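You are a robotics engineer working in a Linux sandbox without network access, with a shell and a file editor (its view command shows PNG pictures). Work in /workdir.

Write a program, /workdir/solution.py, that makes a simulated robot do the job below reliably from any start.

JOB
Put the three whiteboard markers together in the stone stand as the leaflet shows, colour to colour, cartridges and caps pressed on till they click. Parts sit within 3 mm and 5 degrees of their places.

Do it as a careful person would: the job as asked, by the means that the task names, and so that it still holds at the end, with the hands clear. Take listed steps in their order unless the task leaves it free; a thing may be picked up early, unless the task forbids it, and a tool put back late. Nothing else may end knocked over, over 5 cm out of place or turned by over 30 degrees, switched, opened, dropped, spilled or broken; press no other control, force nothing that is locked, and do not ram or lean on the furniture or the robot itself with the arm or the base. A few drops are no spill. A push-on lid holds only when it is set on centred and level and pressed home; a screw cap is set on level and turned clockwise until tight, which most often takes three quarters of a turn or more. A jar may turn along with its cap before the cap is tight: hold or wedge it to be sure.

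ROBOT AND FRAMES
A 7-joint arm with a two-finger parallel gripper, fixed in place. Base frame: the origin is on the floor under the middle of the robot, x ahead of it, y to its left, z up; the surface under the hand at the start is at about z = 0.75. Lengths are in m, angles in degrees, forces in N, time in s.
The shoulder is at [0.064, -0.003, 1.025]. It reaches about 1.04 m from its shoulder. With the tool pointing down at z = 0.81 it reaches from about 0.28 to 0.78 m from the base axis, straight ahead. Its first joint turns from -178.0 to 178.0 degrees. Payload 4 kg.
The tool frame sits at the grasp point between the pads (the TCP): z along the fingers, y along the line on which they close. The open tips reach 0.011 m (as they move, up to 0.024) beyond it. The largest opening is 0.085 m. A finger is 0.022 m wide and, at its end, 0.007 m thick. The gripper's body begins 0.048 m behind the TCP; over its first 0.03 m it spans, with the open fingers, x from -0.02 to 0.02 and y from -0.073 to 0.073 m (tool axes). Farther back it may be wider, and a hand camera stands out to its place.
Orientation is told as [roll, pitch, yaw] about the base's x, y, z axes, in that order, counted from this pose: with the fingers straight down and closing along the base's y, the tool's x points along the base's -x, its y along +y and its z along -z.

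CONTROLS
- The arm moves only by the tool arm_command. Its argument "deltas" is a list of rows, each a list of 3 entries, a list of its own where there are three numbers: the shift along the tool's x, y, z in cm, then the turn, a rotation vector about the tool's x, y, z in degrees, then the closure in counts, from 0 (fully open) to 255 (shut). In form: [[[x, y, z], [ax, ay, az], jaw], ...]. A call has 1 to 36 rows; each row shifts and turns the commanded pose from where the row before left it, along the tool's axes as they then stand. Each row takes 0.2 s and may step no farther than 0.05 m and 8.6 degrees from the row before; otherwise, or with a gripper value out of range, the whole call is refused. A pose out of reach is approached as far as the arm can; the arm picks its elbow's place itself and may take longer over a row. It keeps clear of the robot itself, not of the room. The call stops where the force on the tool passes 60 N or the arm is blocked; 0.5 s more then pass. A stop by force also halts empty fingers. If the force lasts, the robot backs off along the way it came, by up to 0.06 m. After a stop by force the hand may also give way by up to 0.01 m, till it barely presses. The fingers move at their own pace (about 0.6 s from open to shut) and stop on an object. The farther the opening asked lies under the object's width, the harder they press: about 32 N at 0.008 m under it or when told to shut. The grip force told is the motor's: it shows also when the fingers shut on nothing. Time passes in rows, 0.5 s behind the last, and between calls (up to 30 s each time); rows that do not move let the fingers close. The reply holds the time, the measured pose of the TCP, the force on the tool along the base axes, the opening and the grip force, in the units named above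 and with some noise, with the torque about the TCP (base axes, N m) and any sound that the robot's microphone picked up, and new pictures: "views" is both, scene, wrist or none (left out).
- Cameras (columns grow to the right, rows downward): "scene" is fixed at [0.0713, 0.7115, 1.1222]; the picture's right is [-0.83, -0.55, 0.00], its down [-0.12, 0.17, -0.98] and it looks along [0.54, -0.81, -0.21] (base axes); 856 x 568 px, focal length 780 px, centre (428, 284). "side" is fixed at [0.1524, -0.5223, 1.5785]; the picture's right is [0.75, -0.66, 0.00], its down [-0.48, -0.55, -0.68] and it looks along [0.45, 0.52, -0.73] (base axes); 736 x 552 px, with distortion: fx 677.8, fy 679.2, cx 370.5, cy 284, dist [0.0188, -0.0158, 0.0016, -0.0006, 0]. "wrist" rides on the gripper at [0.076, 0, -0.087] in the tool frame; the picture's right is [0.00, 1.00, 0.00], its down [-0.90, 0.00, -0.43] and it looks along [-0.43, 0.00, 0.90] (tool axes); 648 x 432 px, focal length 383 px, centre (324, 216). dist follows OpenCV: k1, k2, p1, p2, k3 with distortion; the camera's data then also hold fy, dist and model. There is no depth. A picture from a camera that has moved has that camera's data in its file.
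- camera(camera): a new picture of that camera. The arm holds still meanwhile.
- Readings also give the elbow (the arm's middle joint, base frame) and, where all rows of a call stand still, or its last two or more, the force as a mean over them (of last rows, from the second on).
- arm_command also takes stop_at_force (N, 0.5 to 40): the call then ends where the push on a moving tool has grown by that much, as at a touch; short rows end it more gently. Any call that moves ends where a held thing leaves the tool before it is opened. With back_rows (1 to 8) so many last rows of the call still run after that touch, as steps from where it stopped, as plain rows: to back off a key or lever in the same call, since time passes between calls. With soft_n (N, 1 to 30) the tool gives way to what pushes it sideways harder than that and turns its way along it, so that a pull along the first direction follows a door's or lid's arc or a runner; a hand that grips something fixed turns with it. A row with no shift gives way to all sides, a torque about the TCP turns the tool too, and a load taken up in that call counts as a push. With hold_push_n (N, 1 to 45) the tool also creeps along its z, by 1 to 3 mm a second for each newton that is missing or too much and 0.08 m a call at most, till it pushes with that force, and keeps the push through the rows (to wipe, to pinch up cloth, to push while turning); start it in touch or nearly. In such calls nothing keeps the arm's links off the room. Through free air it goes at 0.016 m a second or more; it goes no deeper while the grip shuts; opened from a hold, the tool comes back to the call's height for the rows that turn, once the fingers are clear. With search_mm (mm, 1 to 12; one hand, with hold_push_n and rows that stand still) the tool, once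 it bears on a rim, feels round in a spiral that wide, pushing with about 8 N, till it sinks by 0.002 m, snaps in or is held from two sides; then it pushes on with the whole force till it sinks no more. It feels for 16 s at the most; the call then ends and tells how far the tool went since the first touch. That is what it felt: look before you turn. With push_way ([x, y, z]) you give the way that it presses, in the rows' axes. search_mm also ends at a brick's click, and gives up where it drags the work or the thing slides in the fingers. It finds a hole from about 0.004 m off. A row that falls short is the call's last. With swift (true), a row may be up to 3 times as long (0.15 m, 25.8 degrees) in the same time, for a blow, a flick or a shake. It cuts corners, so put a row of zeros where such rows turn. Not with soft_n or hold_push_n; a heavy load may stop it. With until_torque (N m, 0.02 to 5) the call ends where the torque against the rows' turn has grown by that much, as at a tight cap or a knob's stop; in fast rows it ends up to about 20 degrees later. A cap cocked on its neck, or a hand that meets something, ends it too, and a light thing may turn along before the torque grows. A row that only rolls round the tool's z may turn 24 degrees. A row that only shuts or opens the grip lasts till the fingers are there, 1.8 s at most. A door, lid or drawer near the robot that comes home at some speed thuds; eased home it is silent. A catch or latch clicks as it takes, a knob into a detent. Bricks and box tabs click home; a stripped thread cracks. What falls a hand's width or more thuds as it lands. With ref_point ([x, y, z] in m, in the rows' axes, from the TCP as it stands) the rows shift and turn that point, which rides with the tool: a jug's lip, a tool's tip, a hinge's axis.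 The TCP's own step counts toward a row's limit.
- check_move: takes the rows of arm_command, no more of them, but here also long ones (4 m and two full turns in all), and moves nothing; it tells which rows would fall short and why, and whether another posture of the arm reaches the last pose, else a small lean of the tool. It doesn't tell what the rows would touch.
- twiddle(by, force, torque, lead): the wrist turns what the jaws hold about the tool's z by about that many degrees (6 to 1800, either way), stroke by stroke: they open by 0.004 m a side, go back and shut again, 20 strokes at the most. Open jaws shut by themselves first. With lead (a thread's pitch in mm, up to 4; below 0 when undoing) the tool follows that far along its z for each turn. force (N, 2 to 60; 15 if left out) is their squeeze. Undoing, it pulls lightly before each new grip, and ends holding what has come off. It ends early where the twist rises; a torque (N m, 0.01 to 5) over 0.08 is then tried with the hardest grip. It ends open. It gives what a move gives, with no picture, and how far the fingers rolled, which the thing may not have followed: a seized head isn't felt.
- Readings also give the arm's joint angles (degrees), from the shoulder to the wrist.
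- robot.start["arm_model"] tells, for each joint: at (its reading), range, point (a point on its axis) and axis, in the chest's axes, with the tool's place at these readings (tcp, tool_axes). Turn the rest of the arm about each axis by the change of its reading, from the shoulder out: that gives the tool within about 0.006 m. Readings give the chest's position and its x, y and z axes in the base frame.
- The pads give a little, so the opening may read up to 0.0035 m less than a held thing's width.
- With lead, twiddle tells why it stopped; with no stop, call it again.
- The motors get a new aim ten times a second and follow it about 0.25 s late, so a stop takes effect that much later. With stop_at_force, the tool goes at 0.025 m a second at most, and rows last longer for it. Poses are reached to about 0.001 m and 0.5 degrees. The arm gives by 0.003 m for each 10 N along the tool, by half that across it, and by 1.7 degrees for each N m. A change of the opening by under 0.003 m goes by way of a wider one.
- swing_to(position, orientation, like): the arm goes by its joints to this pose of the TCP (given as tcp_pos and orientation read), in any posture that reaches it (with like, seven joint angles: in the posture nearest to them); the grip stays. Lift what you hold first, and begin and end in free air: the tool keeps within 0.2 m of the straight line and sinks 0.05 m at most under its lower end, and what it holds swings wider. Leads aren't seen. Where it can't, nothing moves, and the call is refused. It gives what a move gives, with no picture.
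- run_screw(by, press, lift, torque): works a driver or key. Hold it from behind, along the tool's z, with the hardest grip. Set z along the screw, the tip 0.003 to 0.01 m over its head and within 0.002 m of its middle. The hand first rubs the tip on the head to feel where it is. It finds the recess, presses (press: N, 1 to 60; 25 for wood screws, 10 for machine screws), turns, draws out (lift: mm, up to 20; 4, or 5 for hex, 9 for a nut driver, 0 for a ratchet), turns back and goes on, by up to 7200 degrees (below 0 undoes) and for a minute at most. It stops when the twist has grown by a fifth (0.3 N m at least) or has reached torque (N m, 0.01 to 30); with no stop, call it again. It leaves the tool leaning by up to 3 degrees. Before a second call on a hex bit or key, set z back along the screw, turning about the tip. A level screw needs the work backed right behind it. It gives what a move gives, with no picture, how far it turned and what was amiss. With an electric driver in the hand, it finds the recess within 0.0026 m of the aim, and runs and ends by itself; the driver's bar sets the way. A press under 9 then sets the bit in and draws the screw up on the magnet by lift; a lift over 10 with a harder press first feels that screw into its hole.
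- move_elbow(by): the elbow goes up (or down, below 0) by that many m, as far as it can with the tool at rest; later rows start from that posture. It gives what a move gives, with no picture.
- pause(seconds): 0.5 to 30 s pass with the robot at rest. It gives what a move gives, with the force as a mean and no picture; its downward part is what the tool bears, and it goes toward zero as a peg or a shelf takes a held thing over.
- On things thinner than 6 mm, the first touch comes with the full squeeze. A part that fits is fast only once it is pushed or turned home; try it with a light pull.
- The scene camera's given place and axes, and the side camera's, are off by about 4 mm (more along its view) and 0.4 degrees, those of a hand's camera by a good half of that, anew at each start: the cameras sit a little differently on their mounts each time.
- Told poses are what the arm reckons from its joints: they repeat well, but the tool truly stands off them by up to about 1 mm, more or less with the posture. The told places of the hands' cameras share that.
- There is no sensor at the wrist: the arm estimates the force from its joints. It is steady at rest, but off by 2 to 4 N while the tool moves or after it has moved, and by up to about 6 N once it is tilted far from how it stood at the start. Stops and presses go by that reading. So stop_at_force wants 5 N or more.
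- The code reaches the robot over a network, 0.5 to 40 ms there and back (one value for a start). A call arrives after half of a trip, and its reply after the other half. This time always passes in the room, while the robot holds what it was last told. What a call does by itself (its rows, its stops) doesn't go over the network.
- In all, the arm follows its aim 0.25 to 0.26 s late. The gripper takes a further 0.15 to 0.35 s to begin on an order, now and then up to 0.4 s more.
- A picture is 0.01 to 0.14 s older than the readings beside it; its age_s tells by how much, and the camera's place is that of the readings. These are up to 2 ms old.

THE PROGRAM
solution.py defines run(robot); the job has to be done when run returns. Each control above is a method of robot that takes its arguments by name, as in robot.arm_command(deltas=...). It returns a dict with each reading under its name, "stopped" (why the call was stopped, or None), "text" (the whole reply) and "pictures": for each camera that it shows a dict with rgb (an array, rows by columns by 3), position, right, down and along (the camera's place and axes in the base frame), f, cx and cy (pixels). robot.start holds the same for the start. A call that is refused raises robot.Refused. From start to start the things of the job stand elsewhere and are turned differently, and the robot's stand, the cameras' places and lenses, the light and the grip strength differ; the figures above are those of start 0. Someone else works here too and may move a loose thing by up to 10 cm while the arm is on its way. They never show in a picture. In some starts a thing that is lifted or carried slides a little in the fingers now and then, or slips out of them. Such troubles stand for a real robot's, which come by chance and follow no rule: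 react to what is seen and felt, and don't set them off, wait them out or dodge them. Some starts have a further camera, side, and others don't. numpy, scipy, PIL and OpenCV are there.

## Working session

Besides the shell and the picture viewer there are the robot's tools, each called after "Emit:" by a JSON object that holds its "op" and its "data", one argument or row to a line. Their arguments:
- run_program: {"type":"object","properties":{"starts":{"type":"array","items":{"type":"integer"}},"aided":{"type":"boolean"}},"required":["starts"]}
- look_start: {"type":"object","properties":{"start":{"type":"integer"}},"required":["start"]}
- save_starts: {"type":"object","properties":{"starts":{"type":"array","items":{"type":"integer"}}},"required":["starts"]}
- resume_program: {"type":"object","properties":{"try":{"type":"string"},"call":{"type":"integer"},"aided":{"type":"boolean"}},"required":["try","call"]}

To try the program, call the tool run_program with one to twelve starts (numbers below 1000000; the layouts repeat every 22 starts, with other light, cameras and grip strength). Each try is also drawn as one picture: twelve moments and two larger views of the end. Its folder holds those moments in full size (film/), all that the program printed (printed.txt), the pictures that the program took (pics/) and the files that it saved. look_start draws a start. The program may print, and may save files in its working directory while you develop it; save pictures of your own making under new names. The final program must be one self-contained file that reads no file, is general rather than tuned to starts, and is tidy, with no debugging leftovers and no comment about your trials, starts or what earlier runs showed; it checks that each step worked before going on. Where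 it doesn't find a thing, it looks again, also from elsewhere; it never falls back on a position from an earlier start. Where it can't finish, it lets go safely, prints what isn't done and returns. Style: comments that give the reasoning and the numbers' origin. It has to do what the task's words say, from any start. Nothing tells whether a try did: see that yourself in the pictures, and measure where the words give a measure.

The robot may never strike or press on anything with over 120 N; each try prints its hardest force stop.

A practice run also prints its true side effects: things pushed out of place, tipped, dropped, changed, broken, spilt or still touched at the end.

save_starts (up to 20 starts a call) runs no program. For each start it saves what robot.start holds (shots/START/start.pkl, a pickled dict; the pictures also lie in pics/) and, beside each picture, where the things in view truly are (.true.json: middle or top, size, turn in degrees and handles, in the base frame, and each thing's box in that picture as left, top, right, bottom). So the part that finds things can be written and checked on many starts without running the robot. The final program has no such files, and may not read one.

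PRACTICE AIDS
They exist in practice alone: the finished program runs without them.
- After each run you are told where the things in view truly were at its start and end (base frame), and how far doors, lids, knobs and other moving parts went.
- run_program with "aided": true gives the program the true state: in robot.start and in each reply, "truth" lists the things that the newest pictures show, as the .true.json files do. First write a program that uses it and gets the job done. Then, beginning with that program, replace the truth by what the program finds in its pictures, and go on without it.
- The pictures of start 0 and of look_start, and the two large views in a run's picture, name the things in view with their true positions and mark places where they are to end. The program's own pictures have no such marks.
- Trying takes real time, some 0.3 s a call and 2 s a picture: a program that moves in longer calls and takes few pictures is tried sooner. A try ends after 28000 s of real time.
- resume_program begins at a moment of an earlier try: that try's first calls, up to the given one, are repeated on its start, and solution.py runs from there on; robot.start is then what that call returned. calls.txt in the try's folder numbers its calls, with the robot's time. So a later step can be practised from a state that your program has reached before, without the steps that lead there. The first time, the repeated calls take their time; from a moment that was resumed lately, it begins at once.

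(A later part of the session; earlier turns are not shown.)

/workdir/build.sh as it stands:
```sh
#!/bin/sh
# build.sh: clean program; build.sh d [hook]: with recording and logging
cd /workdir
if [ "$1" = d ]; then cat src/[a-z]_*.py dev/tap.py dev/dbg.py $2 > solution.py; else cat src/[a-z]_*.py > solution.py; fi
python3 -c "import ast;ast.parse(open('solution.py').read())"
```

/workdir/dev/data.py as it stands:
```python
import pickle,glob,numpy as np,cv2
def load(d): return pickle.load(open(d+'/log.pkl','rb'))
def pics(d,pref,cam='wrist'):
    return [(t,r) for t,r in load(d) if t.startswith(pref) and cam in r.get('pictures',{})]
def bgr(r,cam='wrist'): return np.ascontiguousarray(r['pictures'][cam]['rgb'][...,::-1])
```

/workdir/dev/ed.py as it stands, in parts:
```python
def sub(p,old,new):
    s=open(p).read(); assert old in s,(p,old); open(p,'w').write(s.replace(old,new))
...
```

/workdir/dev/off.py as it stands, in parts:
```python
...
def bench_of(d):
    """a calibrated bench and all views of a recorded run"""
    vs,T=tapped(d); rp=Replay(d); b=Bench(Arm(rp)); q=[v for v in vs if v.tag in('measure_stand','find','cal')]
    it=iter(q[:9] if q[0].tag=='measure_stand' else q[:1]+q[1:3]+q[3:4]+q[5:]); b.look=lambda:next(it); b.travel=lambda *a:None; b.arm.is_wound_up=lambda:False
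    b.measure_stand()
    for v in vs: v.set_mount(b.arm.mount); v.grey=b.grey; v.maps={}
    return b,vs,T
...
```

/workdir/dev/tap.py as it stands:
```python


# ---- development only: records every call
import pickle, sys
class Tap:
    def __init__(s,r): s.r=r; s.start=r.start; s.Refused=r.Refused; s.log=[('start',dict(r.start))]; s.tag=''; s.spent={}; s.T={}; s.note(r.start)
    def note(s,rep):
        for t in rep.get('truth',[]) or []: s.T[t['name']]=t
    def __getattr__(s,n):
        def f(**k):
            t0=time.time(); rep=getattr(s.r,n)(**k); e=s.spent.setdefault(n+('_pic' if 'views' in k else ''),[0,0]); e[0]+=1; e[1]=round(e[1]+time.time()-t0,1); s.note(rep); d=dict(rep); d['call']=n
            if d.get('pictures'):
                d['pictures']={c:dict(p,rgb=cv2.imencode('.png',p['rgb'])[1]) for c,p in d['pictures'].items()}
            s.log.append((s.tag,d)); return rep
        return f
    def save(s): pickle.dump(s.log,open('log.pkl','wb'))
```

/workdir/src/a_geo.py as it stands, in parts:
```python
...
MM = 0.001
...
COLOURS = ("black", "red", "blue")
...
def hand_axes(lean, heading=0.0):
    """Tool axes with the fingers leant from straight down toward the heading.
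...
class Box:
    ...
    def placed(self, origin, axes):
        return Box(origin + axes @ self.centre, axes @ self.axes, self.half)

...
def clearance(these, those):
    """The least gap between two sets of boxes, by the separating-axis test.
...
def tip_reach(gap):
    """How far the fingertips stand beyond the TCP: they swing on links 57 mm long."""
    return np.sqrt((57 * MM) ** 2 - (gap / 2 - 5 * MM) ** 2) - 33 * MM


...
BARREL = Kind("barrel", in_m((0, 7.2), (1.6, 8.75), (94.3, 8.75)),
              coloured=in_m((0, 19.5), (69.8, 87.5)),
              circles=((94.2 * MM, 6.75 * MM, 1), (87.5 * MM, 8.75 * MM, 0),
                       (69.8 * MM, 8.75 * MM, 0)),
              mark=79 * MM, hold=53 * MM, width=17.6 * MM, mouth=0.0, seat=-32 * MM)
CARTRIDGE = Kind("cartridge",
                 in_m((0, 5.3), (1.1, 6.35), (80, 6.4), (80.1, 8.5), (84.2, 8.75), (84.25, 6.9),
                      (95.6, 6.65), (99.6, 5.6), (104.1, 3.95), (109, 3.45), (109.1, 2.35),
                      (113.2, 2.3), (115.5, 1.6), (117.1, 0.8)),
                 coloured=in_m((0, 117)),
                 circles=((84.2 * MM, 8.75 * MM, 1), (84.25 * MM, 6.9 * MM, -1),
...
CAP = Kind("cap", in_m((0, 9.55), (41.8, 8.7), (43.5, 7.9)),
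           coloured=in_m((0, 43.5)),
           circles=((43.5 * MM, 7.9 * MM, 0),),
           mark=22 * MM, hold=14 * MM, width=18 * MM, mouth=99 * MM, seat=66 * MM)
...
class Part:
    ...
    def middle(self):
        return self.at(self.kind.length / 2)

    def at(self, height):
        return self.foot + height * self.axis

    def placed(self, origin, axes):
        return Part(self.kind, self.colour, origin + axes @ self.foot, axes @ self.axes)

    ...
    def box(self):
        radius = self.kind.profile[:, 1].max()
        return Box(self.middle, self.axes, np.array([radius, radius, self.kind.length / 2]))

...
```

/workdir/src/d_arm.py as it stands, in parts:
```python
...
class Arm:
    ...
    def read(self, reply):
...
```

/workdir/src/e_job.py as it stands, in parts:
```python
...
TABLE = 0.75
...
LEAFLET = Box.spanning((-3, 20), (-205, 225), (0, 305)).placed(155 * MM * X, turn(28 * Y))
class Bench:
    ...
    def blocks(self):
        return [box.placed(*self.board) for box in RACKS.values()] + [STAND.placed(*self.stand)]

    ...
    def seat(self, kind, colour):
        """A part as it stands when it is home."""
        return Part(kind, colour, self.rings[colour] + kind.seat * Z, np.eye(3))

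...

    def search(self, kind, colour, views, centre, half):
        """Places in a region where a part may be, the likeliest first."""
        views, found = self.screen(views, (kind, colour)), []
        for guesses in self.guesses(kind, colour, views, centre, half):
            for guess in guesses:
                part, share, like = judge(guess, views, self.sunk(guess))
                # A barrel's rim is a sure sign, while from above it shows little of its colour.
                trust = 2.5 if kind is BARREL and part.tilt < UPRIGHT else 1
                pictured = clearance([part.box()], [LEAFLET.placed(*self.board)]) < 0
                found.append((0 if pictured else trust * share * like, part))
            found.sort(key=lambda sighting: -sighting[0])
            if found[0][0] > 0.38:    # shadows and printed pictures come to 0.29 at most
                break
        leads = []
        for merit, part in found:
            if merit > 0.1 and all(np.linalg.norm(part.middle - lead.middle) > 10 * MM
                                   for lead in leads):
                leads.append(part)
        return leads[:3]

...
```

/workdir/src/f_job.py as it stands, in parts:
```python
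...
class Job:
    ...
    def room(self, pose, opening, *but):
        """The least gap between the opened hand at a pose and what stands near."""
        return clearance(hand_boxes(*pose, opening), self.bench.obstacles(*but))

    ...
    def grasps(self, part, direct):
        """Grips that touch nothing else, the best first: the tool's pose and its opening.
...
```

```bash
cd /workdir; cat src/f_job.py
```

```text
# ---------------------------------------------------------------- the job

PAD = 22 * MM          # the width of a finger
OPENING = 30 * MM      # 6 mm to spare on either side of a part, and little room needed
TOUCH = 6              # N; the force reading is off by up to 4 N while the arm moves
FIRM = 25              # N; the hardest press, twice what a cap's click takes
STEPS = [(kind, colour) for kind in KINDS for colour in COLOURS]


def lean_of(held):
    """How far the hand leans when the part that it holds is upright."""
    return np.degrees(np.arctan2(held.axis[0], -held.axis[2]))


def upright_pose(held, foot, heading):
    """The pose of the tool that stands the held part up with its foot at a point."""
    axes = hand_axes(lean_of(held), heading)
    axes = turn(swing(axes @ held.axis, Z)) @ axes
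    return foot - axes @ held.foot, axes


def gripped(part, position, axes):
    """A part in the tool frame, once the pads have brought it into the plane between them."""
    part = part.seen_from(position, axes)
    up = unit(part.axis * [1, 0, 1])
    return Part(part.kind, part.colour, part.foot * [1, 0, 1],
                np.stack([np.cross(Y, up), Y, up], 1))


class Job:
    def __init__(self, robot):
        self.arm = Arm(robot)
        self.bench = Bench(self.arm)
        self.pressed = set()       # the parts that were felt or heard to go home
        self.done = set()          # those of them that were then seen in place
        self.taken_from = None     # the pose of the tool where it gripped what it holds

    # -- planning

    def room(self, pose, opening, *but):
        """The least gap between the opened hand at a pose and what stands near."""
        return clearance(hand_boxes(*pose, opening), self.bench.obstacles(*but))

    def placings(self, held):
        """Ways to put a held part in its place, the best first: a heading and the poses."""
        seat = self.bench.seat(*held.key).foot
        over = seat + (held.kind.mouth - held.kind.seat + 10 * MM) * Z
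        own = [(kind, held.colour) for kind in KINDS]
        options = []
        for swivel in range(-165, 166, 15):
            heading = bearing(self.bench.stand[1][:, 0]) + swivel
            poses = [upright_pose(held, foot, heading) for foot in (over, seat)]
            if all(0.255 < stretch(*pose) < 0.712 for pose in poses):
                room = self.room(poses[1], OPENING, *own)
                roll = abs(lean_and_roll(*poses[1])[1])
                if room > 2 * MM and roll < 165:
                    options.append((roll / 45 + 3 * ramp(room, 8 * MM, 2 * MM), heading, poses))
        return [option[1:] for option in sorted(options, key=lambda option: option[0])]

    def layings(self, held):
        """Ways to lay a held part down on the free strip of board in front of the stand."""
        origin, axes = self.bench.board
        lean, options = lean_of(held) - np.copysign(90, lean_of(held)), []
        for x, y, swivel in itertools.product((-100, -115), (0, 60, -60, 120, -120, 200), (90, -90)):
            heading = bearing(axes[:, 0]) + swivel
            hand = hand_axes(lean, heading)
            middle = origin + axes @ [x, y, 10] * MM + held.box().half[0] * Z
            position = middle - hand @ held.middle
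            # The part falls by as much as the fingers reach below it: 6 mm are allowed.
            fall = 1 * MM - clearance(hand_boxes(position, hand, held.kind.width),
                                      self.bench.floors())
            pose = position + max(fall, 0) * Z, hand
            space = clearance([held.placed(*pose).box()], self.bench.obstacles(held.key))
            if fall < 6 * MM and space > 25 * MM and self.room(pose, OPENING, held.key) > 8 * MM:
                options.append((heading, [pose]))
        return options

    def grasps(self, part, direct):
        """Grips that touch nothing else, the best first: the tool's pose and its opening.

        A direct grip is one with which the part can be put in. Any other grip serves to lay
        it down where there is room for a direct one.
        """
        kind = part.kind
        # holds: how far down the part the pads reach. depths: how far from their tips its
        # axis crosses them; 19 mm is their middle, but the table may leave no room for that.
        if direct:
            holds = kind.hold + MM * np.array((0, 7, 14) if kind is CAP else (0,))
            leans, best = (0, 10, 18, 25, 33, 45, 55, 65, 78, 90), 10
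            depths = (19, 15, 12, 10, 8, 7, 6, 5, 4, 3)
        else:
            holds = kind.length / 2 - PAD / 2 + 7 * MM * np.array([0, 1, -1, 2, -2, 3, -3, -4, -5])
            holds = [hold for hold in holds if 1 * MM > abs(
                kind.radius(hold + np.linspace(0, PAD, 23)).max() - kind.width / 2)]
            leans, best = [sign * lean for lean in range(45, 136, 15) for sign in (1, -1)], 90
            depths = (6, 5, 4, 3)
        ways, options = [], []
        for lean, heading in itertools.product(leans, range(0, 360, 15)):
            axes = axes_along(part.axis) @ hand_axes(lean, heading)
            slant, roll = lean_and_roll(part.middle, axes)
            slant = np.linalg.norm(slant)
            # Leant by 10 from the part's axis, the camera sees the most of it. For a lying part
            # the two squares settle on a hand that comes in at 25 degrees from its top end.
            if slant < 48 and abs(roll) < 170:
                cost = ((abs(lean) - best) / 30) ** 2 + ((slant - 10) / 16) ** 2 + abs(roll) / 60
                ways.append((cost, lean, axes))
        floors, reach = self.bench.floors(), tip_reach(kind.width)
        for (cost, lean, axes), (rank, hold) in itertools.product(ways, enumerate(holds)):
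            cos, sin = np.cos(np.radians(lean)), abs(np.sin(np.radians(lean)))
            for depth in MM * np.array(depths):
                point = part.at(hold + max(depth * cos, (depth - 38 * MM) * cos) + PAD / 2 * sin)
                position = point - (reach - depth) * axes[:, 2]
                if clearance(hand_boxes(position, axes, kind.width), floors) > 1 * MM:
                    break
            else:
                continue
            if not all(0.25 < stretch(position + rise * Z, axes) < 0.712 for rise in (0, 0.04)):
                continue
            for narrow, opening in enumerate((OPENING, kind.width + 7 * MM)):
                room = self.room((position, axes), opening, part.key)
                if room > 1.5 * MM and clearance(hand_boxes(position, axes, opening), floors) > 0:
                    risk = 3 * ramp(room, 8 * MM, 1.5 * MM) + 2 * ramp(depth, 7 * MM, 3 * MM)
                    # Pads that are not level meet a lying part one after the other.
                    askew = abs(axes[2, 1]) * 8
                    options.append((cost + risk + askew + rank + 2 * narrow,
                                    (position, axes), opening))
                    break
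        return [option[1:] for option in sorted(options, key=lambda option: option[0])]

    def first_in_reach(self, ways, *before):
        """The first of the best ways that the arm can go, after the poses before; or None."""
        stops = [self.arm.aim, *before]
        for heading, poses in ways[:4]:
            legs = [self.bench.route(*leg) for leg in zip(stops, stops[1:] + poses[:1])]
            if self.arm.reaches(sum(legs, []) + poses[1:]):
                return heading, poses
        return None

    def plan(self, part):
        """The best grip from which the arm can go on, its opening, and whether it is direct."""
        for direct, ways in ((True, self.placings), (False, self.layings)):
            for pose, opening in self.grasps(part, direct)[:25]:
                if self.first_in_reach(ways(gripped(part, *pose)), pose):
                    return pose, opening, direct
        raise Trouble(f"the hand cannot get at the {part}")

    # -- picking up

    def grip(self, part, pose, opening):
        """Close the fingers on a part, where it is."""
        arm, bench, (position, axes) = self.arm, self.bench, pose
        arm.jaw = jaw_for(opening)
        tips = heights(hand_boxes(position, axes, opening)).min()
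        hover = (heights([part.box()]).max() + 8 * MM - tips) * Z
        bench.travel(position + hover, axes)
        # A last look from over the part, in case it was moved while the arm was on its way.
        # One picture cannot tell depth, so only the shifts that it can tell are left free.
        part = Part(*part.key, part.foot, axes_along(part.axis))
        spread = (2, 2, 0.1, 0.1, 0.1) if part.tilt < UPRIGHT else (0.1, 2, 2, 3, 0.1)
        seen, share = fit(part, bench.screen([bench.look()], part.key), spread, part.kind.hold)
        shift = seen.at(part.kind.hold) - part.at(part.kind.hold)
        if share < 0.35 or np.linalg.norm(shift) > 3 * MM:
            raise Trouble(f"the {part} is not where it was a moment ago")
        position = position + shift
        arm.settle(position + hover, axes, 0.8 * MM)
        for _ in range(2):
            if arm.move((position, axes), step=4 * MM, guard=TOUCH):
                arm.settle(position, axes, 0.6 * MM)
            elif arm.position[2] > position[2] + 3 * MM:
                raise Trouble(f"the fingers met something on the way down to the {part}")
            self.taken_from = arm.position, arm.axes
            arm.set_jaw(SHUT)
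            if abs(arm.gap - part.kind.width) < 2 * MM:
                bench.held = gripped(seen, *self.taken_from)
                del bench.parts[part.key]
                return
            # Too wide a gap on a cartridge is its collar: the neck is a little higher.
            gap, position = arm.gap, position + 2 * MM * seen.axis
            arm.set_jaw(jaw_for(opening))
            if gap < part.kind.width:
                break
        raise Trouble(f"the fingers closed to {gap / MM:.0f} mm, which is not the {part}'s width")

    def lift(self, height):
        """Straight up and slowly, since the part may be in a hole."""
        position, axes = self.arm.aim
        self.bench.go((position + height * Z, axes), step=8 * MM, free=False)

    def fit_held(self, view):
        """How a view shows the part to sit in the fingers; it may have slid or turned."""
        held = self.bench.held
        view.hide_behind(self.bench.obstacles())
        part, pivot = held.placed(view.position, view.axes), held.kind.hold + 10 * MM
        spread = (1, 0.4, 3, 0.4, 2)    # the pads leave it free only in their own plane
        best, share = fit(part, [view], spread, pivot, 1.5 * MM)
        if share < 0.65:
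            for slide, tilt in itertools.product((0, -5, -11, 5), (0, -5, 5, -12, 12)):
                axes = turn(tilt * part.axes[:, 1]) @ part.axes
                foot = part.at(pivot) + (slide * MM - pivot) * axes[:, 2]
                other, better = fit(Part(*part.key, foot, axes), [view], spread, pivot, 1.5 * MM)
                if better > share + 0.05:
                    best, share = other, better
        return best.seen_from(view.position, view.axes)

    # -- putting in

    def aiming_views(self, heading):
        """Two views of the held part and its place, from either side and nearly straight above.

        So a wrong height does not make for a wrong place. If the hand can be turned as it will
        be for putting the part in, the arm's own errors drop out too.
        """
        bench, held = self.bench, self.bench.held
        target, lean = bench.rings[held.colour] + held.kind.mouth * Z, lean_of(held)
        if lean > 37:
            lean, heading = 25, bearing(target)
        axes = hand_axes(lean, heading)
        height = max(0.12, bench.lowest_eye(axes) - target[2])
        # The place is to show 3 to 15 degrees over the picture's middle, beside the part.
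        ahead = height * np.tan(np.radians(25 - lean - np.clip(25 - lean, 3, 15)))
        return [bench.look_from(target + turn(heading * Z) @ [ahead, aside, height], axes)
                for aside in (30 * MM, -30 * MM)]

    def take_aim(self, heading):
        """Measure the held part and its place. Returns the middle of what it must meet."""
        bench, (kind, colour) = self.bench, self.bench.held.key
        views = self.aiming_views(heading)
        if not bench.stand_shows_in(views):
            bench.follow_stand()
            views = self.aiming_views(heading)
        # An edge behind the part's pale far end can mislead a fit. So there are two fits, with
        # different backgrounds, and what was known before; the two that agree best count.
        witnesses = [self.fit_held(view) for view in views[::-1]] + [bench.held]
        bench.held = min(itertools.combinations(witnesses, 2),
                         key=lambda pair: np.linalg.norm(pair[0].foot - pair[1].foot))[0]
        if kind is BARREL:
            ring, share = fit_ring(bench.rings[colour], bench.screen(views))
            return ring if share > 0.5 else bench.rings[colour]
        base = bench.parts[KINDS[KINDS.index(kind) - 1], colour]
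        base, share = fit(base, bench.screen(views, base.key), (2, 2, 0.1, 0.5, 0.5),
                          0.8 * base.kind.length)
        if share < 0.3 or not bench.in_stand(base):
            self.done.discard(base.key)
            raise Trouble(f"the {base} is no longer in its place")
        return base.at(base.kind.length)

    def insert(self):
        """Lower the held part into or onto its place, till it meets its seat or its catch."""
        arm, bench = self.arm, self.bench
        # The chamfers take in a part that is up to 2 mm off. If a second fresh aim misses
        # too, the aim itself is off: then try to each side of it, first along the pads.
        for side in MM * np.array([0 * X, 0 * X, 2 * X, -2 * X, 1.5 * Y, -1.5 * Y]):
            way = self.first_in_reach(self.placings(bench.held))
            if not way:
                raise Trouble(f"the hand cannot take the {bench.held} to its place")
            heading, side = way[0], turn(way[0] * Z) @ side
            mouth = self.take_aim(heading) + side
            held, seat = bench.held, bench.seat(*bench.held.key).foot + side / 2
            bench.travel(*upright_pose(held, mouth + 8 * MM * Z, heading))
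            arm.settle(*upright_pose(held, mouth + 4 * MM * Z, heading))
            arm.clicked = False
            if arm.move(upright_pose(held, mouth - 9 * MM * Z, heading),
                        step=1.5 * MM, guard=TOUCH - 1, free=False):
                # A barrel has play in its hole: lead the marker to the middle on the way down.
                arm.move(*(upright_pose(held, seat + z * MM * Z, heading) for z in (12, -8)),
                         step=3 * MM, guard=TOUCH, free=False)
            bench.check_grip()
            # Whatever else it may land on, a rim or the stone, is 18 mm higher or more.
            foot = held.placed(arm.position, arm.axes).foot
            if foot[2] < seat[2] + 9 * MM:
                return
            self.lift(mouth[2] + 8 * MM - foot[2])
        raise Trouble(f"the {bench.held} does not go in")

    def press(self):
        """Push down till it clicks, ease off, and let go. The arm gives 1 mm for each 1.4 N."""
        arm, bench = self.arm, self.bench
        (position, axes), slack, key = arm.aim, arm.force[2], bench.held.key
        for depth in np.arange(4, 29, 3) * MM:
            if arm.clicked or arm.force[2] - slack > (TOUCH if key[0] is BARREL else FIRM):
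                self.pressed.add(key)
                break
            arm.move((position - depth * Z, axes), step=2 * MM, free=False)
        if arm.aim[0][2] < position[2]:
            arm.move((np.r_[position[:2], arm.position[2] + 1 * MM], axes), step=4 * MM, free=False)
        bench.held, bench.parts[key] = None, bench.seat(*key)
        arm.set_jaw(jaw_for(OPENING))

    def let_go(self):
        """Lay a held part on the free strip, or set it down where it came from; open the hand."""
        arm, bench = self.arm, self.bench
        try:
            if bench.held:
                way = self.first_in_reach(self.layings(bench.held))
                position, axes = way[1][0] if way else self.taken_from
                bench.travel(position + 40 * MM * Z, axes)
                arm.move((position, axes), step=3 * MM, guard=TOUCH)
                bench.check_grip()
                bench.parts[bench.held.key] = bench.held.placed(arm.position, arm.axes)
        except Trouble as trouble:
            print(f"While setting a part down, {trouble}.")
        bench.held = None
        arm.set_jaw(jaw_for(OPENING))

    # -- the steps

    def is_home(self, part):
        """Heights are seen to about 1 mm, so only the press can tell that a catch has taken."""
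        return (part.key in self.pressed and self.bench.in_stand(part)
                and part.foot[2] < self.bench.seat(*part.key).foot[2] + 2.5 * MM)

    def advance(self, kind, colour):
        """Look at a part. Unless it is home, put it there; the next look will check that."""
        part = self.bench.find(kind, colour)
        if self.is_home(part):
            self.done.add(part.key)
            return
        self.pressed.discard(part.key)
        pose, opening, direct = self.plan(part)
        self.grip(part, pose, opening)
        self.arm.clicked = False
        if not self.bench.in_stand(part):
            self.lift(RACK_DEPTH + 12 * MM)
            if not direct:
                self.let_go()
                return
            self.insert()
        self.press()

    def review(self):
        """A last look at the markers: the work on one may have upset another."""
        bench = self.bench
        views = bench.near_views(bench.seat(CAP, COLOURS[1]), (0, 180))
        for colour in COLOURS:
            if (CAP, colour) in self.done:
                cap = bench.confirm(bench.parts[CAP, colour], views)
                if not (cap and self.is_home(cap)):
                    self.done.discard((CAP, colour))

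    def attempt(self, step, *arguments):
        """Carry a step out. Returns what went wrong, if anything, with the hand empty."""
        try:
            step(*arguments)
        except Trouble as trouble:
            print(f"Trouble: {trouble}.")
            self.let_go()
            return trouble
        return None

    def assemble(self, tries):
        """Go through the leaflet's steps in order; a part waits for the one under it."""
        while True:
            ready = [(kind, colour) for kind, colour in STEPS
                     if (kind, colour) not in self.done and tries[kind, colour] > 0
                     and all((k, colour) in self.done for k in KINDS[:KINDS.index(kind)])]
            if not ready:
                return
            trouble = self.attempt(self.advance, *ready[0])
            tries[ready[0]] -= 4 if isinstance(trouble, Lost) else 1

    def work(self):
        bench = self.bench
        for step in (bench.go_home, bench.measure_stand, bench.take_stock):
            if all(self.attempt(step) for _ in range(3)):
                return
        tries = dict.fromkeys(STEPS, 8)
        self.assemble(tries)
        self.attempt(self.review)
        self.assemble(tries)


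def run(robot):
    job = Job(robot)
    job.work()
    job.attempt(job.bench.go_home)
    missing = [f"{colour} {kind.name}" for kind, colour in STEPS if (kind, colour) not in job.done]
    print("Not in place: " + ", ".join(missing) if missing else "All three markers are together.")
```

```bash
cd /workdir; cat dev/off.py dev/t17.py dev/t18.py dev/h_drop.py dev/dbg.py; cat dev/ed.py; ls runs | tail -30
```

```text
# offline helpers
import sys; sys.path[:0]=['/workdir','/workdir/dev']
import glob,pickle,time
from data import *; from mont import mont
exec(''.join(open(f).read() for f in sorted(glob.glob('/workdir/src/[a-z]_*.py'))))
np.set_printoptions(precision=2,suppress=True,linewidth=170)
DS=sorted(glob.glob('runs/008_start*')+glob.glob('runs/009_start*'))
def nominal():
    al=np.array([-0.430,0,0.9028]); r=Y
    return np.array([0.0757,0,-0.087]),np.stack([r,np.cross(al,r),al],1)
def views_of(d,pref=''):
    out=[];gap=0.085
    for t,r in load(d):
        gap=r.get('finger_gap',gap)
        if t.startswith(pref) and 'wrist' in r.get('pictures',{}) and 'pose' in r:
            v=View(r['pictures']['wrist'],r['pose'][0],r['pose'][1],gap,nominal()); v.tag=t; v.truth={x['name']:x for x in r.get('truth',[])}; out.append(v)
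    return out
NAME={'barrel':'marker barrel','cartridge':'ink cartridge','cap':'ribbed cap'}
def draw(view,parts,zoom=1,box=None,col=(0,255,0)):
    im=np.uint8(view.rgb[...,::-1]).copy()
    im=np.uint8(255*(im/255.)**0.7)
    u0=v0=0
    if box is not None:
        c,w,h=box; u0=int(np.clip(c[0]-w/2,0,648-w)); v0=int(np.clip(c[1]-h/2,0,432-h)); im=im[v0:v0+h,u0:u0+w]
    im=cv2.resize(im,None,fx=zoom,fy=zoom,interpolation=cv2.INTER_CUBIC)
    for p in parts:
        P=edge_points(p,view.eye)[0]; px,seen=view.shows(P)
        for (u,v),s in zip(px,seen):
            if abs(u)<2000 and abs(v)<2000: cv2.circle(im,(int((u-u0+0.5)*zoom),int((v-v0+0.5)*zoom)),1 if zoom>2 else 0,col if s else (255,0,255),-1)
    return im
D2=sorted(glob.glob('runs/011_start*'))
def tapped(d,mount=None):
    L=pickle.load(open(d+'/log.pkl','rb')); out=[]; T={}
    for i,(t,r) in enumerate(L):
        for x in r.get('truth',[]) or []: T[x['name']]=x
        if 'wrist' in (r.get('pictures') or {}) and 'tcp_pos' in r:
            p=dict(r['pictures']['wrist']); 
            if p['rgb'].ndim<3: p['rgb']=cv2.imdecode(p['rgb'],1)
            R=Rotation.from_euler('xyz',r['orientation'],degrees=True).as_matrix()@np.diag([-1.,1,-1]); P=np.array(r['tcp_pos'])
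            if mount is None: mount=(R.T@(p['position']-P),Rotation.from_matrix(R.T@np.stack([p[k] for k in('right','down','along')],1)).as_matrix())
            v=View(p,P,R,r['finger_gap'],mount); v.tag=t; v.truth=dict(T); v.mount=mount; v.i=i; v.rep=r; out.append(v)
    return out,T
def tagged(vs,t): return [v for v in vs if v.tag.startswith(t)]
def prep(d):
    vs,T=tapped(d); rings=find_rings(tagged(vs,'find')[0],0.801); cal=tagged(vs,'find')+tagged(vs,'cal')
    m,rings=calibrate(cal,rings,vs[0].mount); S=rings[1]
    for v in vs: v.set_mount(m)
    P=np.array([[S[0]+dx,S[1]+dy,.801] for dx in(-.028,.028) for dy in np.arange(-.09,.09,.02)])
    grey=np.median(np.log(vs[0].sample(vs[0].rgb,vs[0].project(P)[0])+8),0)
    o=S-0.051*Z
    B=[Box.spanning(*s).placed(o,np.eye(3)) for s in [((-37,37),(-100,100),(0,51)),((-45,5),(132,298),(0,37)),((17,63),(-295,-135),(0,37))]]
    for v in vs: v.grey=grey; v.hide_behind(B)
    G=grid(o+[-0.06,-0.05,0],(0.22,0.44),0.004); G[...,2]+=0.009*((abs(G[...,0]-S[0])<.145)&(abs(G[...,1]-S[1])<.32))
    return vs,T,S,B,G
class Replay:
    class Refused(Exception): pass
    def __init__(s,d):
        s.L=pickle.load(open(d+'/log.pkl','rb')); s.i=0; s.start=s.dec(s.L[0][1]); s.T={}
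    def dec(s,r):
        r=dict(r)
        if r.get('pictures'): r['pictures']={c:dict(p,rgb=cv2.imdecode(p['rgb'],1) if p['rgb'].ndim<3 else p['rgb']) for c,p in r['pictures'].items()}
        return r
    def __getattr__(s,n):
        def f(**k):
            s.i+=1
            while s.L[s.i][1]['call']!=n: s.i+=1
            r=s.dec(s.L[s.i][1])
            for t in r.get('truth',[]) or []: s.T[t['name']]=t
            return r
        return f
def bench_of(d):
    """a calibrated bench and all views of a recorded run"""
    vs,T=tapped(d); rp=Replay(d); b=Bench(Arm(rp)); q=[v for v in vs if v.tag in('measure_stand','find','cal')]
    it=iter(q[:9] if q[0].tag=='measure_stand' else q[:1]+q[1:3]+q[3:4]+q[5:]); b.look=lambda:next(it); b.travel=lambda *a:None; b.arm.is_wound_up=lambda:False
    b.measure_stand()
    for v in vs: v.set_mount(b.arm.mount); v.grey=b.grey; v.maps={}
    return b,vs,T
def true_part(T,kind,col):
    t=T[col+' '+NAME[kind.name]]; return Part(kind,col,np.array(t['centre'])-kind.length/2*Z,np.eye(3))
exec(open('dev/off.py').read())
for d,hi,kind,col,mid,ax in (('71',481,CAP,'red',(-77,-184.8,18.5),(-.7,.7,0)),('78',332,CAP,'black',(9.7,-126.5,18.5),(0,-1,0)),('80',200,CARTRIDGE,'black',(-16.9,-155,17),(-.5,.9,0.03)),('83',585,CAP,'black',(-65.6,71.6,18.5),(.9,-.5,0)),('83',585,CAP,'black',(-95,31.6,31),(0,0.001,-1)),('83',585,BARREL,'black',(-95,31.6,18),(1,0.001,0))):
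    b,vs,T=bench_of('runs/016_start'+d); T=[v for v in vs if v.i<=hi][-1].truth
    b.parts={(k,cc):true_part(T,k,cc) for k in KINDS for cc in COLOURS if (k,cc)!=(kind,col) and T.get(cc+' '+NAME[k.name],{}).get('tilt',9)<5}
    j=Job.__new__(Job); j.bench=b; j.arm=b.arm; up=unit(np.array(ax,float))
    p=Part(kind,col,b.stand[0]+np.array(mid)*MM-up*kind.length/2,axes_along(up))
    for direct in (True,False):
        t=time.time(); g=j.grasps(p,direct); print(d,p,direct,len(g),'%.1fs'%(time.time()-t),[(round(lean_of(gripped(p,*x[0]))),round(x[1]*1000),len((j.placings if direct else j.layings)(gripped(p,*x[0])))) for x in g[:5]])
    del vs
exec(open('dev/off.py').read())
b,vs,T=bench_of('runs/016_start83'); b.parts={}
j=Job.__new__(Job); j.bench=b; j.arm=b.arm; up=unit(np.array([0,0.001,-1.]))
p=Part(CAP,'black',b.stand[0]+np.array((-95,31.6,31))*MM-up*CAP.length/2,axes_along(up))
g=j.grasps(p,False)
for x in g[:70:6]:
    h=gripped(p,*x[0]); lean=lean_of(h)-np.copysign(90,lean_of(h)); hand=hand_axes(lean,90); pos=-hand@h.middle
    print(round(lean_of(h)),h.middle*1000,(heights(hand_boxes(pos,hand,0.018)).min(1)*1000).round(0),len(j.layings(h)))
def HOOK():
    rng=np.random.default_rng(int(abs(TAP.start['tcp_pos'][0])*1e4+TAP.start['pictures']['wrist']['rgb'].sum())); todo={k for k in STEPS if rng.random()<0.6}; lost=set()
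    go=Bench.go
    def drop(s,*poses,**o):
        if s.held and s.held.key in todo and TAP.tag=='take_aim':
            todo.discard(s.held.key); rows=s.arm.rows(poses,0.03,8); k=int(rng.integers(max(1,len(rows)//4),len(rows)+1))
            rows=(rows+[[[0,0,0],[0,0,0],255]]*3)[:min(k+3,36)]
            rows=[[r[0],r[1],255 if i<len(rows)-3 else jaw_for(s.held.kind.width+0.007)] for i,r in enumerate(rows)]
            s.arm.command(rows); s.arm.stay(7); s.arm.aim=s.arm.position,s.arm.axes
            print(_n(),'DROP',s.held,'at',(s.held.placed(s.arm.position,s.arm.axes).foot-s.stand[0])*1000); s.check_grip()
        return go(s,*poses,**o)
    Bench.go=drop
    leads=Bench.leads
    def few(s,key):
        if key in lost: return
        sv=s.survey
        class Enough(Exception): pass
        def survey(wide=False):
            if wide: raise Enough
            return sv(wide)
        s.survey=survey
        try:
            for i,p in enumerate(leads(s,key)):
                t=TAP.T.get(key[1]+' '+NAME[key[0].name])
                if i==1: print('  LANDED',key[1],key[0].name,(np.array(t['centre'])-s.stand[0])*1000,'tilt',t['tilt'],'yaw',t['yaw'])
                del s.survey; yield p; s.survey=survey
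        except Enough: lost.add(key); print('  LOST',key[1],key[0].name,TAP.T.get(key[1]+' '+NAME[key[0].name]),s.stand[0])
        finally: s.__dict__.pop('survey',None)
    Bench.leads=few
    plan=Job.plan; bad={}
    def p2(s,part):
        try: return plan(s,part)
        except Trouble: lost.add(part.key); print('  NOGRASP',part,(part.middle-s.bench.stand[0])*1000,part.axis); raise
    Job.plan=p2

_run=run
import time
NAME={'barrel':'marker barrel','cartridge':'ink cartridge','cap':'ribbed cap'}
def _wrap(cls,name,after=None,before=None):
    f=getattr(cls,name)
    def g(self,*a,**k):
        old=TAP.tag; TAP.tag=name if name not in ('move','press') else old
        if before: before(self,*a,**k)
        try: r=f(self,*a,**k)
        finally: TAP.tag=old
        if after: after(self,r,*a,**k)
        return r
    setattr(cls,name,g)
def _n(): return '[%d]'%(len(TAP.log)-1)
def _err(p):
    t=TAP.T.get(p.colour+' '+NAME[p.kind.name])
    return '' if not t else 'err%s tilt%.1f/%d'%(np.round((p.middle-t['centre'])*1000,1),p.tilt,t['tilt'])
def run(robot):
    global TAP,judge,mouth_first,fit
    out=sys.stdout; sys.stdout=open('out.txt','w'); np.set_printoptions(precision=1,suppress=True,linewidth=170)
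    TAP=Tap(robot); LAST={}; T0=time.time(); C0=time.process_time()
    j0,m0,f0=judge,mouth_first,fit
    def judge(p,v,k): r=j0(p,v,k); LAST['m']=r[2]; LAST['js']=r[1]; return r
    def fit(*a,**k): r=f0(*a,**k); LAST['s']=r[1]; return r
    def mouth_first(p,v):
        r=m0(p,v)
        if r.tilt>6:
            o=j0(r.reversed(),v,0.); print('  mouth: share %.2f/%.2f hollow %.2f/%.2f bearing %.0f tilt %.0f'%(j0(r,v,0.)[1],o[1],hollowness(r,v),hollowness(o[0],v),bearing(r.axis),r.tilt))
        return r
    _wrap(Bench,'measure_stand',lambda s,r:print(_n(),'mount',s.arm.mount[0]*1000,{c:np.round(v*1000,1).tolist() for c,v in s.rings.items()}))
    _wrap(Bench,'survey'); _wrap(Bench,'near_views')
    def sa(s,r,k,c,v,cen,half):
        if TAP.tag!='take_stock' or not r or 'err' in _err(r[0]) and np.linalg.norm(r[0].middle-TAP.T[c+' '+NAME[k.name]]['centre'])>0.004: print(_n(),'search',c,k.name,half,[_err(p) for p in r])
    _wrap(Bench,'take_stock'); _wrap(Bench,'search',sa)
    _wrap(Bench,'inspect')
    _wrap(Job,'review')
    _wrap(Bench,'confirm',lambda s,r,p,v:print(_n(),'t%d'%(time.time()-T0),'confirm',p,'share %.2f like %.2f'%(LAST['js'],LAST['m']),r and _err(r),r and s.in_stand(r) and (r.foot-s.seat(*r.key).foot)*1000))
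    _wrap(Bench,'follow_stand',lambda s,r:print(_n(),'FOLLOW STAND',s.rings))
    _wrap(Arm,'unwind',lambda s,r:print(_n(),'unwind ->',s.joints),lambda s:print('  joints',s.joints))
    _wrap(Job,'plan',lambda s,r,p:print(_n(),' plan slant %.0f roll %.0f lean %.0f open %.0f room %.1f direct %d'%(np.linalg.norm(lean_and_roll(*r[0])[0]),lean_and_roll(*r[0])[1],np.degrees(np.arctan2(p.axis@r[0][1][:,0],-p.axis@r[0][1][:,2])),r[1]*1000,s.room(*r[:2],p.key)*1000,r[2])))
    _wrap(Job,'grip',lambda s,r,p,*a:print(_n(),' gripped share %.2f gap %.1f'%(LAST['s'],s.arm.gap*1000)))
    def ha(s,r,v):
        p=r.placed(v.position,v.axes); o=s.bench.held.placed(v.position,v.axes)
        print(_n(),' held share %.2f dfoot'%LAST['s'],(p.foot-o.foot)*1000,'dtilt',swing(o.axis,p.axis)[:2],_err(p) if v.position is s.arm.position else '')
        e=[e for t,e in TAP.log if e.get('pictures') and np.allclose(e.get('tcp_pos',0),v.position)][-1]; e['held']=(p.kind.name,p.colour,o.foot,o.axes,p.foot,p.axes); e['mount']=s.arm.mount
    _wrap(Job,'fit_held',ha)
    _wrap(Job,'take_aim',lambda s,r,h:print(_n(),' mouth heading %.0f share %.2f'%(h,LAST['s']),(r-s.bench.rings[s.bench.held.colour])*1000))
    def ma(s,r,*p,**k):
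        if not r or not k.get('free',True) and k.get('step')!=8*MM: print(_n(),'   move',r,'short',(s.position-p[-1][0])*1000,'F',s.force,'snap' if 'snap' in TAP.log[-1][1]['text'] else '',(TAP.log[-1][1]['stopped'] or '')[:50] if 'as much as was asked' not in (TAP.log[-1][1]['stopped'] or '') else '')
    _wrap(Arm,'move',ma)
    _wrap(Job,'press',lambda s,r:print(_n(),' pressed, click',s.arm.clicked))
    _wrap(Job,'insert'); _wrap(Job,'let_go')
    _wrap(Bench,'go_home',lambda s,r:None)
    HOOK()
    try: _run(TAP)
    except Exception:
        import traceback; traceback.print_exc(file=sys.stdout); out.write('CRASH\n')
    finally:
        print('real',time.time()-T0,'cpu',time.process_time()-C0,'calls',TAP.spent,'MB',__import__('resource').getrusage(0).ru_maxrss//1024); TAP.save(); sys.stdout.flush(); out.write(''.join(l for l in open('out.txt') if l.startswith(('Trou','Not','All','While')))[-600:]); sys.stdout=out
def HOOK(): pass
def sub(p,old,new):
    s=open(p).read(); assert old in s,(p,old); open(p,'w').write(s.replace(old,new))
def between(p,a,b,new):
    s=open(p).read(); i=s.index(a); j=s.index(b,i) if b else len(s); open(p,'w').write(s[:i]+new+s[j:])
A,B,C,D,E,F=['src/'+n+'.py' for n in 'a_geo b_vis c_find d_arm e_job f_job'.split()]; G='dev/dbg.py'
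011_start7
011_start8
012_start0
013_start0
014_start0
014_start2
015_start47
015_start51
015_start52
015_start57
016_start67
016_start70
016_start71
016_start75
016_start78
016_start80
016_start83
016_start85
017_start104
017_start106
017_start113
017_start98
018_start113
018_start67
018_start70
018_start71
018_start78
018_start80
018_start83
018_start85
```

```bash
cd /workdir; nproc; free -g
```

```text
2
               total        used        free      shared  buff/cache   available
Mem:               3           0           3           0           0           3
Swap:              0           0           0
```

```bash
cd /workdir; ./build.sh; for s in 80 83 85 113; do echo == $s; grep -E "DROP|LANDED|NOGRASP|LOST|mount" runs/018_start$s/out.txt | cut -c1-260; done; ls runs/018_start83 runs/018_start83/film
```

```text
== 80
[18] mount [ 75.8  -1.2 -86.1] {'black': [599.1, -8.6, 799.8], 'red': [599.1, -68.6, 799.8], 'blue': [599.2, -128.6, 799.8]}
[169] DROP black cartridge at [  16.8 -185.9  142.1]
  LANDED black cartridge [  25.9 -221.4   96.2] tilt 0 yaw -88.0
[239] DROP red cartridge at [-10.8 -64.1 165.1]
  LANDED red cartridge [   8.9 -179.4   18.2] tilt 88 yaw -9.0
  NOGRASP red cartridge [   8.4 -178.    17.6] [-0. -1.  0.]
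[355] DROP blue cap at [ -57.3 -188.1  176.5]
  LANDED blue cap [ -46.1 -167.4   19.2] tilt 91 yaw 116.0
== 83
[17] mount [ 74.9  -0.5 -87.5] {'black': [649.5, -109.8, 801.7], 'red': [649.4, -169.8, 801.7], 'blue': [649.3, -229.8, 801.7]}
[57] DROP black barrel at [-29.4 182.3 141.2]
  LANDED black barrel [-24.4 196.8  83.3] tilt 0 yaw -99.0
[130] DROP red barrel at [-35.6 107.5 141.2]
  LOST red barrel {'name': 'red marker barrel', 'centre': [0.782, -0.037, 0.768], 'size': [0.018, 0.018, 0.094], 'yaw': -26.0, 'tilt': 90, 'foot_top_z': [0.757, 0.779]} [ 0.6 -0.2  0.8]
[220] DROP black cartridge at [-24.7  44.3 140.6]
  LANDED black cartridge [-109.4   76.8   16.3] tilt 88 yaw -169.0
[290] DROP blue cartridge at [-48.4 -16.  165. ]
  LANDED blue cartridge [-57.4  41.8  16.3] tilt 88 yaw 173.0
  NOGRASP blue cartridge [-58.1  42.2  16.2] [0.2 1.  0. ]
[330] DROP black cap at [-48.6 102.6 164.9]
  LANDED black cap [218.6 273.8   8.3] tilt 91 yaw 25.0
  NOGRASP black cap [ 3.6 -2.1 44.6] [ 0.7 -0.4 -0.5]
== 85
[17] mount [ 75.5   0.1 -89.4] {'black': [600.1, -9.9, 800.9], 'red': [600.0, -69.9, 800.9], 'blue': [600.0, -129.9, 800.9]}
[59] DROP black barrel at [-43.  145.3 141.7]
  LANDED black barrel [-38.  170.9  84.1] tilt 0 yaw -108.0
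[157] DROP blue barrel at [-59.2 -30.  140.9]
  LANDED blue barrel [-59.  -30.1  56.1] tilt 0 yaw -105.0
[237] DROP black cartridge at [-29.  -20.3 141.2]
  LANDED black cartridge [-12.  -80.1 109.1] tilt 0 yaw -66.0
[297] DROP red cartridge at [-10.2 -63.6 165.1]
  LANDED red cartridge [ -51.  -168.1   17.1] tilt 88 yaw -11.0
  LANDED red cartridge [ -55.  -166.1   17.1] tilt 88 yaw -1.0
  LANDED black cap [-380.7  -21.2    9.1] tilt 91 yaw 153.0
  NOGRASP black cap [ 27.9 -95.   19.3] [-0.2 -0.2 -1. ]
[503] DROP red cap at [-37.1  12.6 164.8]
  LANDED red cap [-10.7 -30.2  73.1] tilt 0 yaw -41.0
  NOGRASP red cap [ -9.9 -30.1  72.1] [-0.  0.  1.]
== 113
[17] mount [ 72.3   0.1 -80.3] {'black': [650.7, 39.6, 802.0], 'red': [650.6, -20.4, 802.0], 'blue': [650.5, -80.4, 802.0]}
[171] DROP black cartridge at [  16.8 -187.2  140.2]
  LANDED black cartridge [  30.4 -240.6   94. ] tilt 0 yaw -87.0
[348] DROP red cap at [-47.4  30.8 174.8]
  LANDED red cap [-15.6  21.4  72. ] tilt 0 yaw 71.0
  NOGRASP red cap [-14.6  20.6  71.6] [ 0. -0.  1.]
runs/018_start83:
calls.txt
film
film.png
log.pkl
out.txt
pics
printed.txt
solution.py

runs/018_start83/film:
00_0s.png
01_26s.png
02_49s.png
03_94s.png
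04_121s.png
05_161s.png
06_204s.png
07_253s.png
08_329s.png
09_409s.png
10_511s.png
11_609s.png
```

View /workdir/runs/018_start83/film.png

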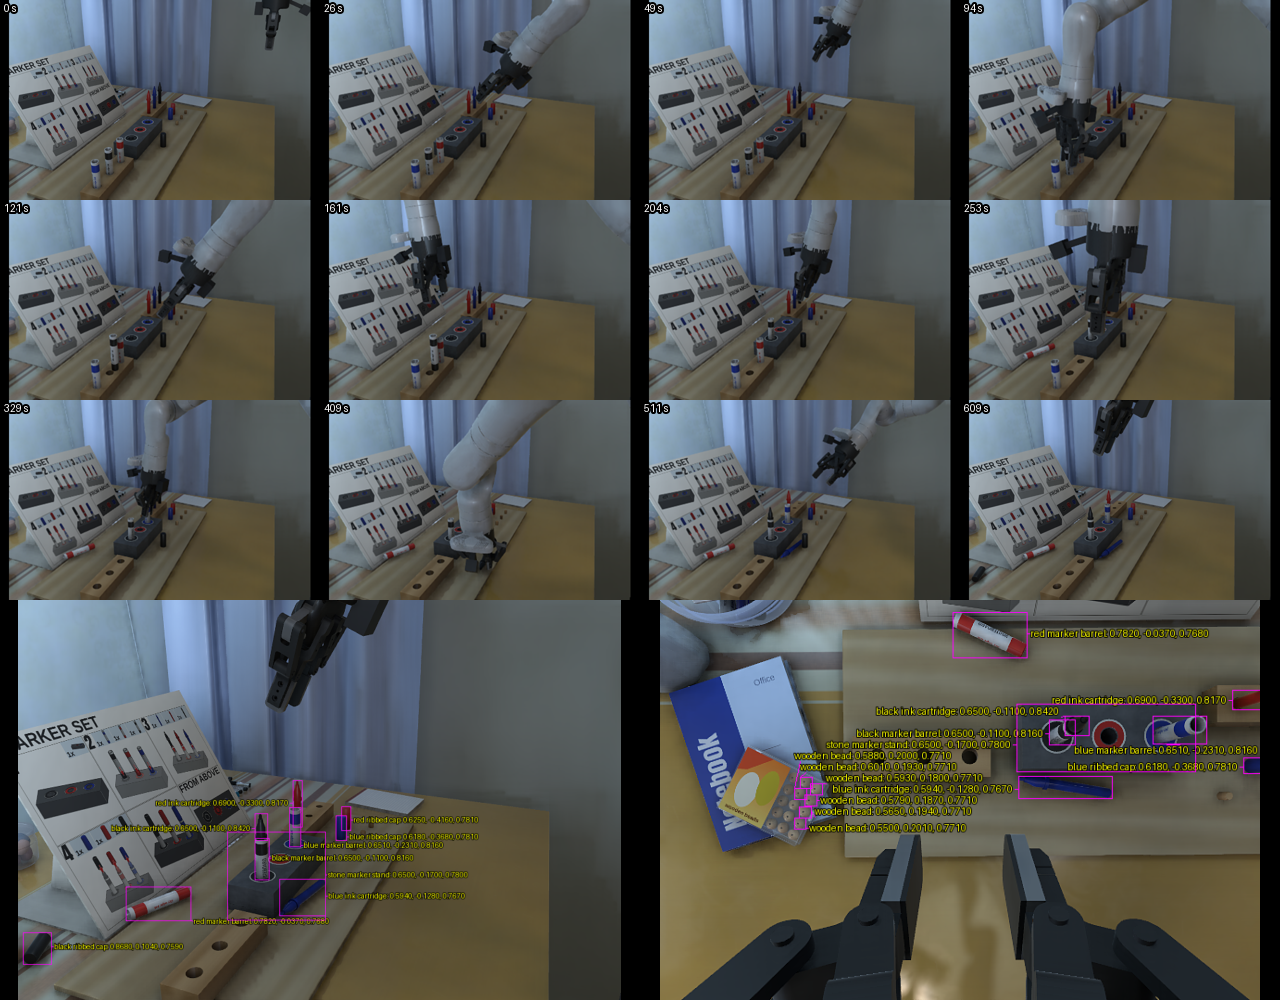

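```bash
cd /workdir; cat > dev/t20.py <<'E'
exec(open('dev/off.py').read())
b,vs,T=bench_of('runs/018_start113'); del vs
j=Job.__new__(Job); j.bench=b; j.arm=b.arm
b.parts={(k,c):b.seat(k,c) for k in (BARREL,CARTRIDGE) for c in COLOURS}; b.parts[CAP,'black']=b.seat(CAP,'black')
for xy in ((-14.6,20.6),(-9.9,-30.1),(0,30),(-25,0),(-25,60),(15,-25),(0,-85)):
    p=Part(CAP,'red',b.stand[0]+np.r_[xy,51]*MM,np.eye(3))
    best=[]
    for lean in range(-60,61,10):
      for heading in range(0,360,10):
        axes=hand_axes(lean,heading)
        for hold in (14,21,28,33):
            cos,sin=np.cos(np.radians(lean)),abs(np.sin(np.radians(lean)))
            for depth in (19,8,4):
                point=p.at((hold+depth*cos+11*sin)*MM); pos=point-(tip_reach(.018)-depth*MM)*axes[:,2]
                best.append((round(j.room((pos,axes),0.025)*1000,1),lean,heading,hold,depth))
    best.sort(reverse=True); print(xy,len(j.grasps(p,True)),len(j.grasps(p,False)),best[:3],[x for x in best if x[3]<33 and abs(x[1])<48][:2])
E
python3 dev/t20.py
```

```text
(-14.6, 20.6) 0 0 [(np.float64(2.0), 60, 340, 33, 4), (np.float64(2.0), 60, 340, 28, 4), (np.float64(2.0), 60, 340, 21, 4)] [(np.float64(-1.8), 40, 340, 21, 4), (np.float64(-1.8), 40, 340, 14, 4)]
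(-9.9, -30.1) 0 0 [(np.float64(2.0), 60, 110, 33, 8), (np.float64(2.0), 60, 110, 28, 8), (np.float64(2.0), 60, 110, 21, 8)] [(np.float64(1.1), 0, 270, 28, 19), (np.float64(1.1), 0, 270, 28, 8)]
(0, 30) 0 0 [(np.float64(3.7), 60, 270, 21, 8), (np.float64(3.7), 60, 270, 21, 4), (np.float64(3.7), 60, 270, 14, 8)] [(np.float64(0.4), 0, 270, 28, 19), (np.float64(0.4), 0, 270, 28, 8)]
(-25, 0) 12 25 [(np.float64(7.6), 60, 0, 33, 4), (np.float64(7.6), 60, 0, 28, 4), (np.float64(7.6), 60, 0, 21, 4)] [(np.float64(5.5), 40, 0, 28, 4), (np.float64(5.5), 40, 0, 21, 4)]
(-25, 60) 21 25 [(np.float64(7.7), 60, 0, 33, 4), (np.float64(7.7), 60, 0, 28, 4), (np.float64(7.7), 60, 0, 21, 4)] [(np.float64(5.5), 40, 0, 28, 4), (np.float64(5.5), 40, 0, 21, 4)]
(15, -25) 0 0 [(np.float64(-0.7), 50, 160, 33, 4), (np.float64(-0.7), -50, 340, 33, 4), (np.float64(-0.9), 60, 70, 33, 4)] [(np.float64(-0.9), 0, 280, 28, 19), (np.float64(-0.9), 0, 280, 28, 8)]
(0, -85) 27 20 [(np.float64(7.6), 60, 90, 33, 4), (np.float64(7.6), 60, 90, 28, 4), (np.float64(7.6), 60, 90, 21, 4)] [(np.float64(5.5), 40, 90, 28, 4), (np.float64(5.5), 40, 90, 21, 4)]
```

```bash
cd /workdir; cat > /tmp/e.py <<'E'
exec(open('dev/ed.py').read())
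sub(E,'''                pictured = clearance([part.box()], [LEAFLET.placed(*self.board)]) < 0
                found.append((0 if pictured else trust * share * like, part))
''','''                found.append((0 if self.is_figment(part) else trust * share * like, part))
''')
sub(E,'''    def search(self, kind, colour, views, centre, half):
''','''    def is_figment(self, part):
        """Whether a sighting is sunk in the stone, a rack or the leaflet: a shadow or a print.

        Only the part's core counts, as a real one may well lie against these things.
        """
        core = Box(part.at(part.kind.mark), part.axes, np.full(3, 2 * MM))
        page = [LEAFLET.placed(*self.board)]
        return (clearance([core], self.blocks() + page) < 0
                or part.middle[2] > TABLE + 30 * MM and clearance([part.box()], page) < 0)

    def search(self, kind, colour, views, centre, half):
''')
E
python3 /tmp/e.py; ./build.sh d
```

```text
(no output)
```

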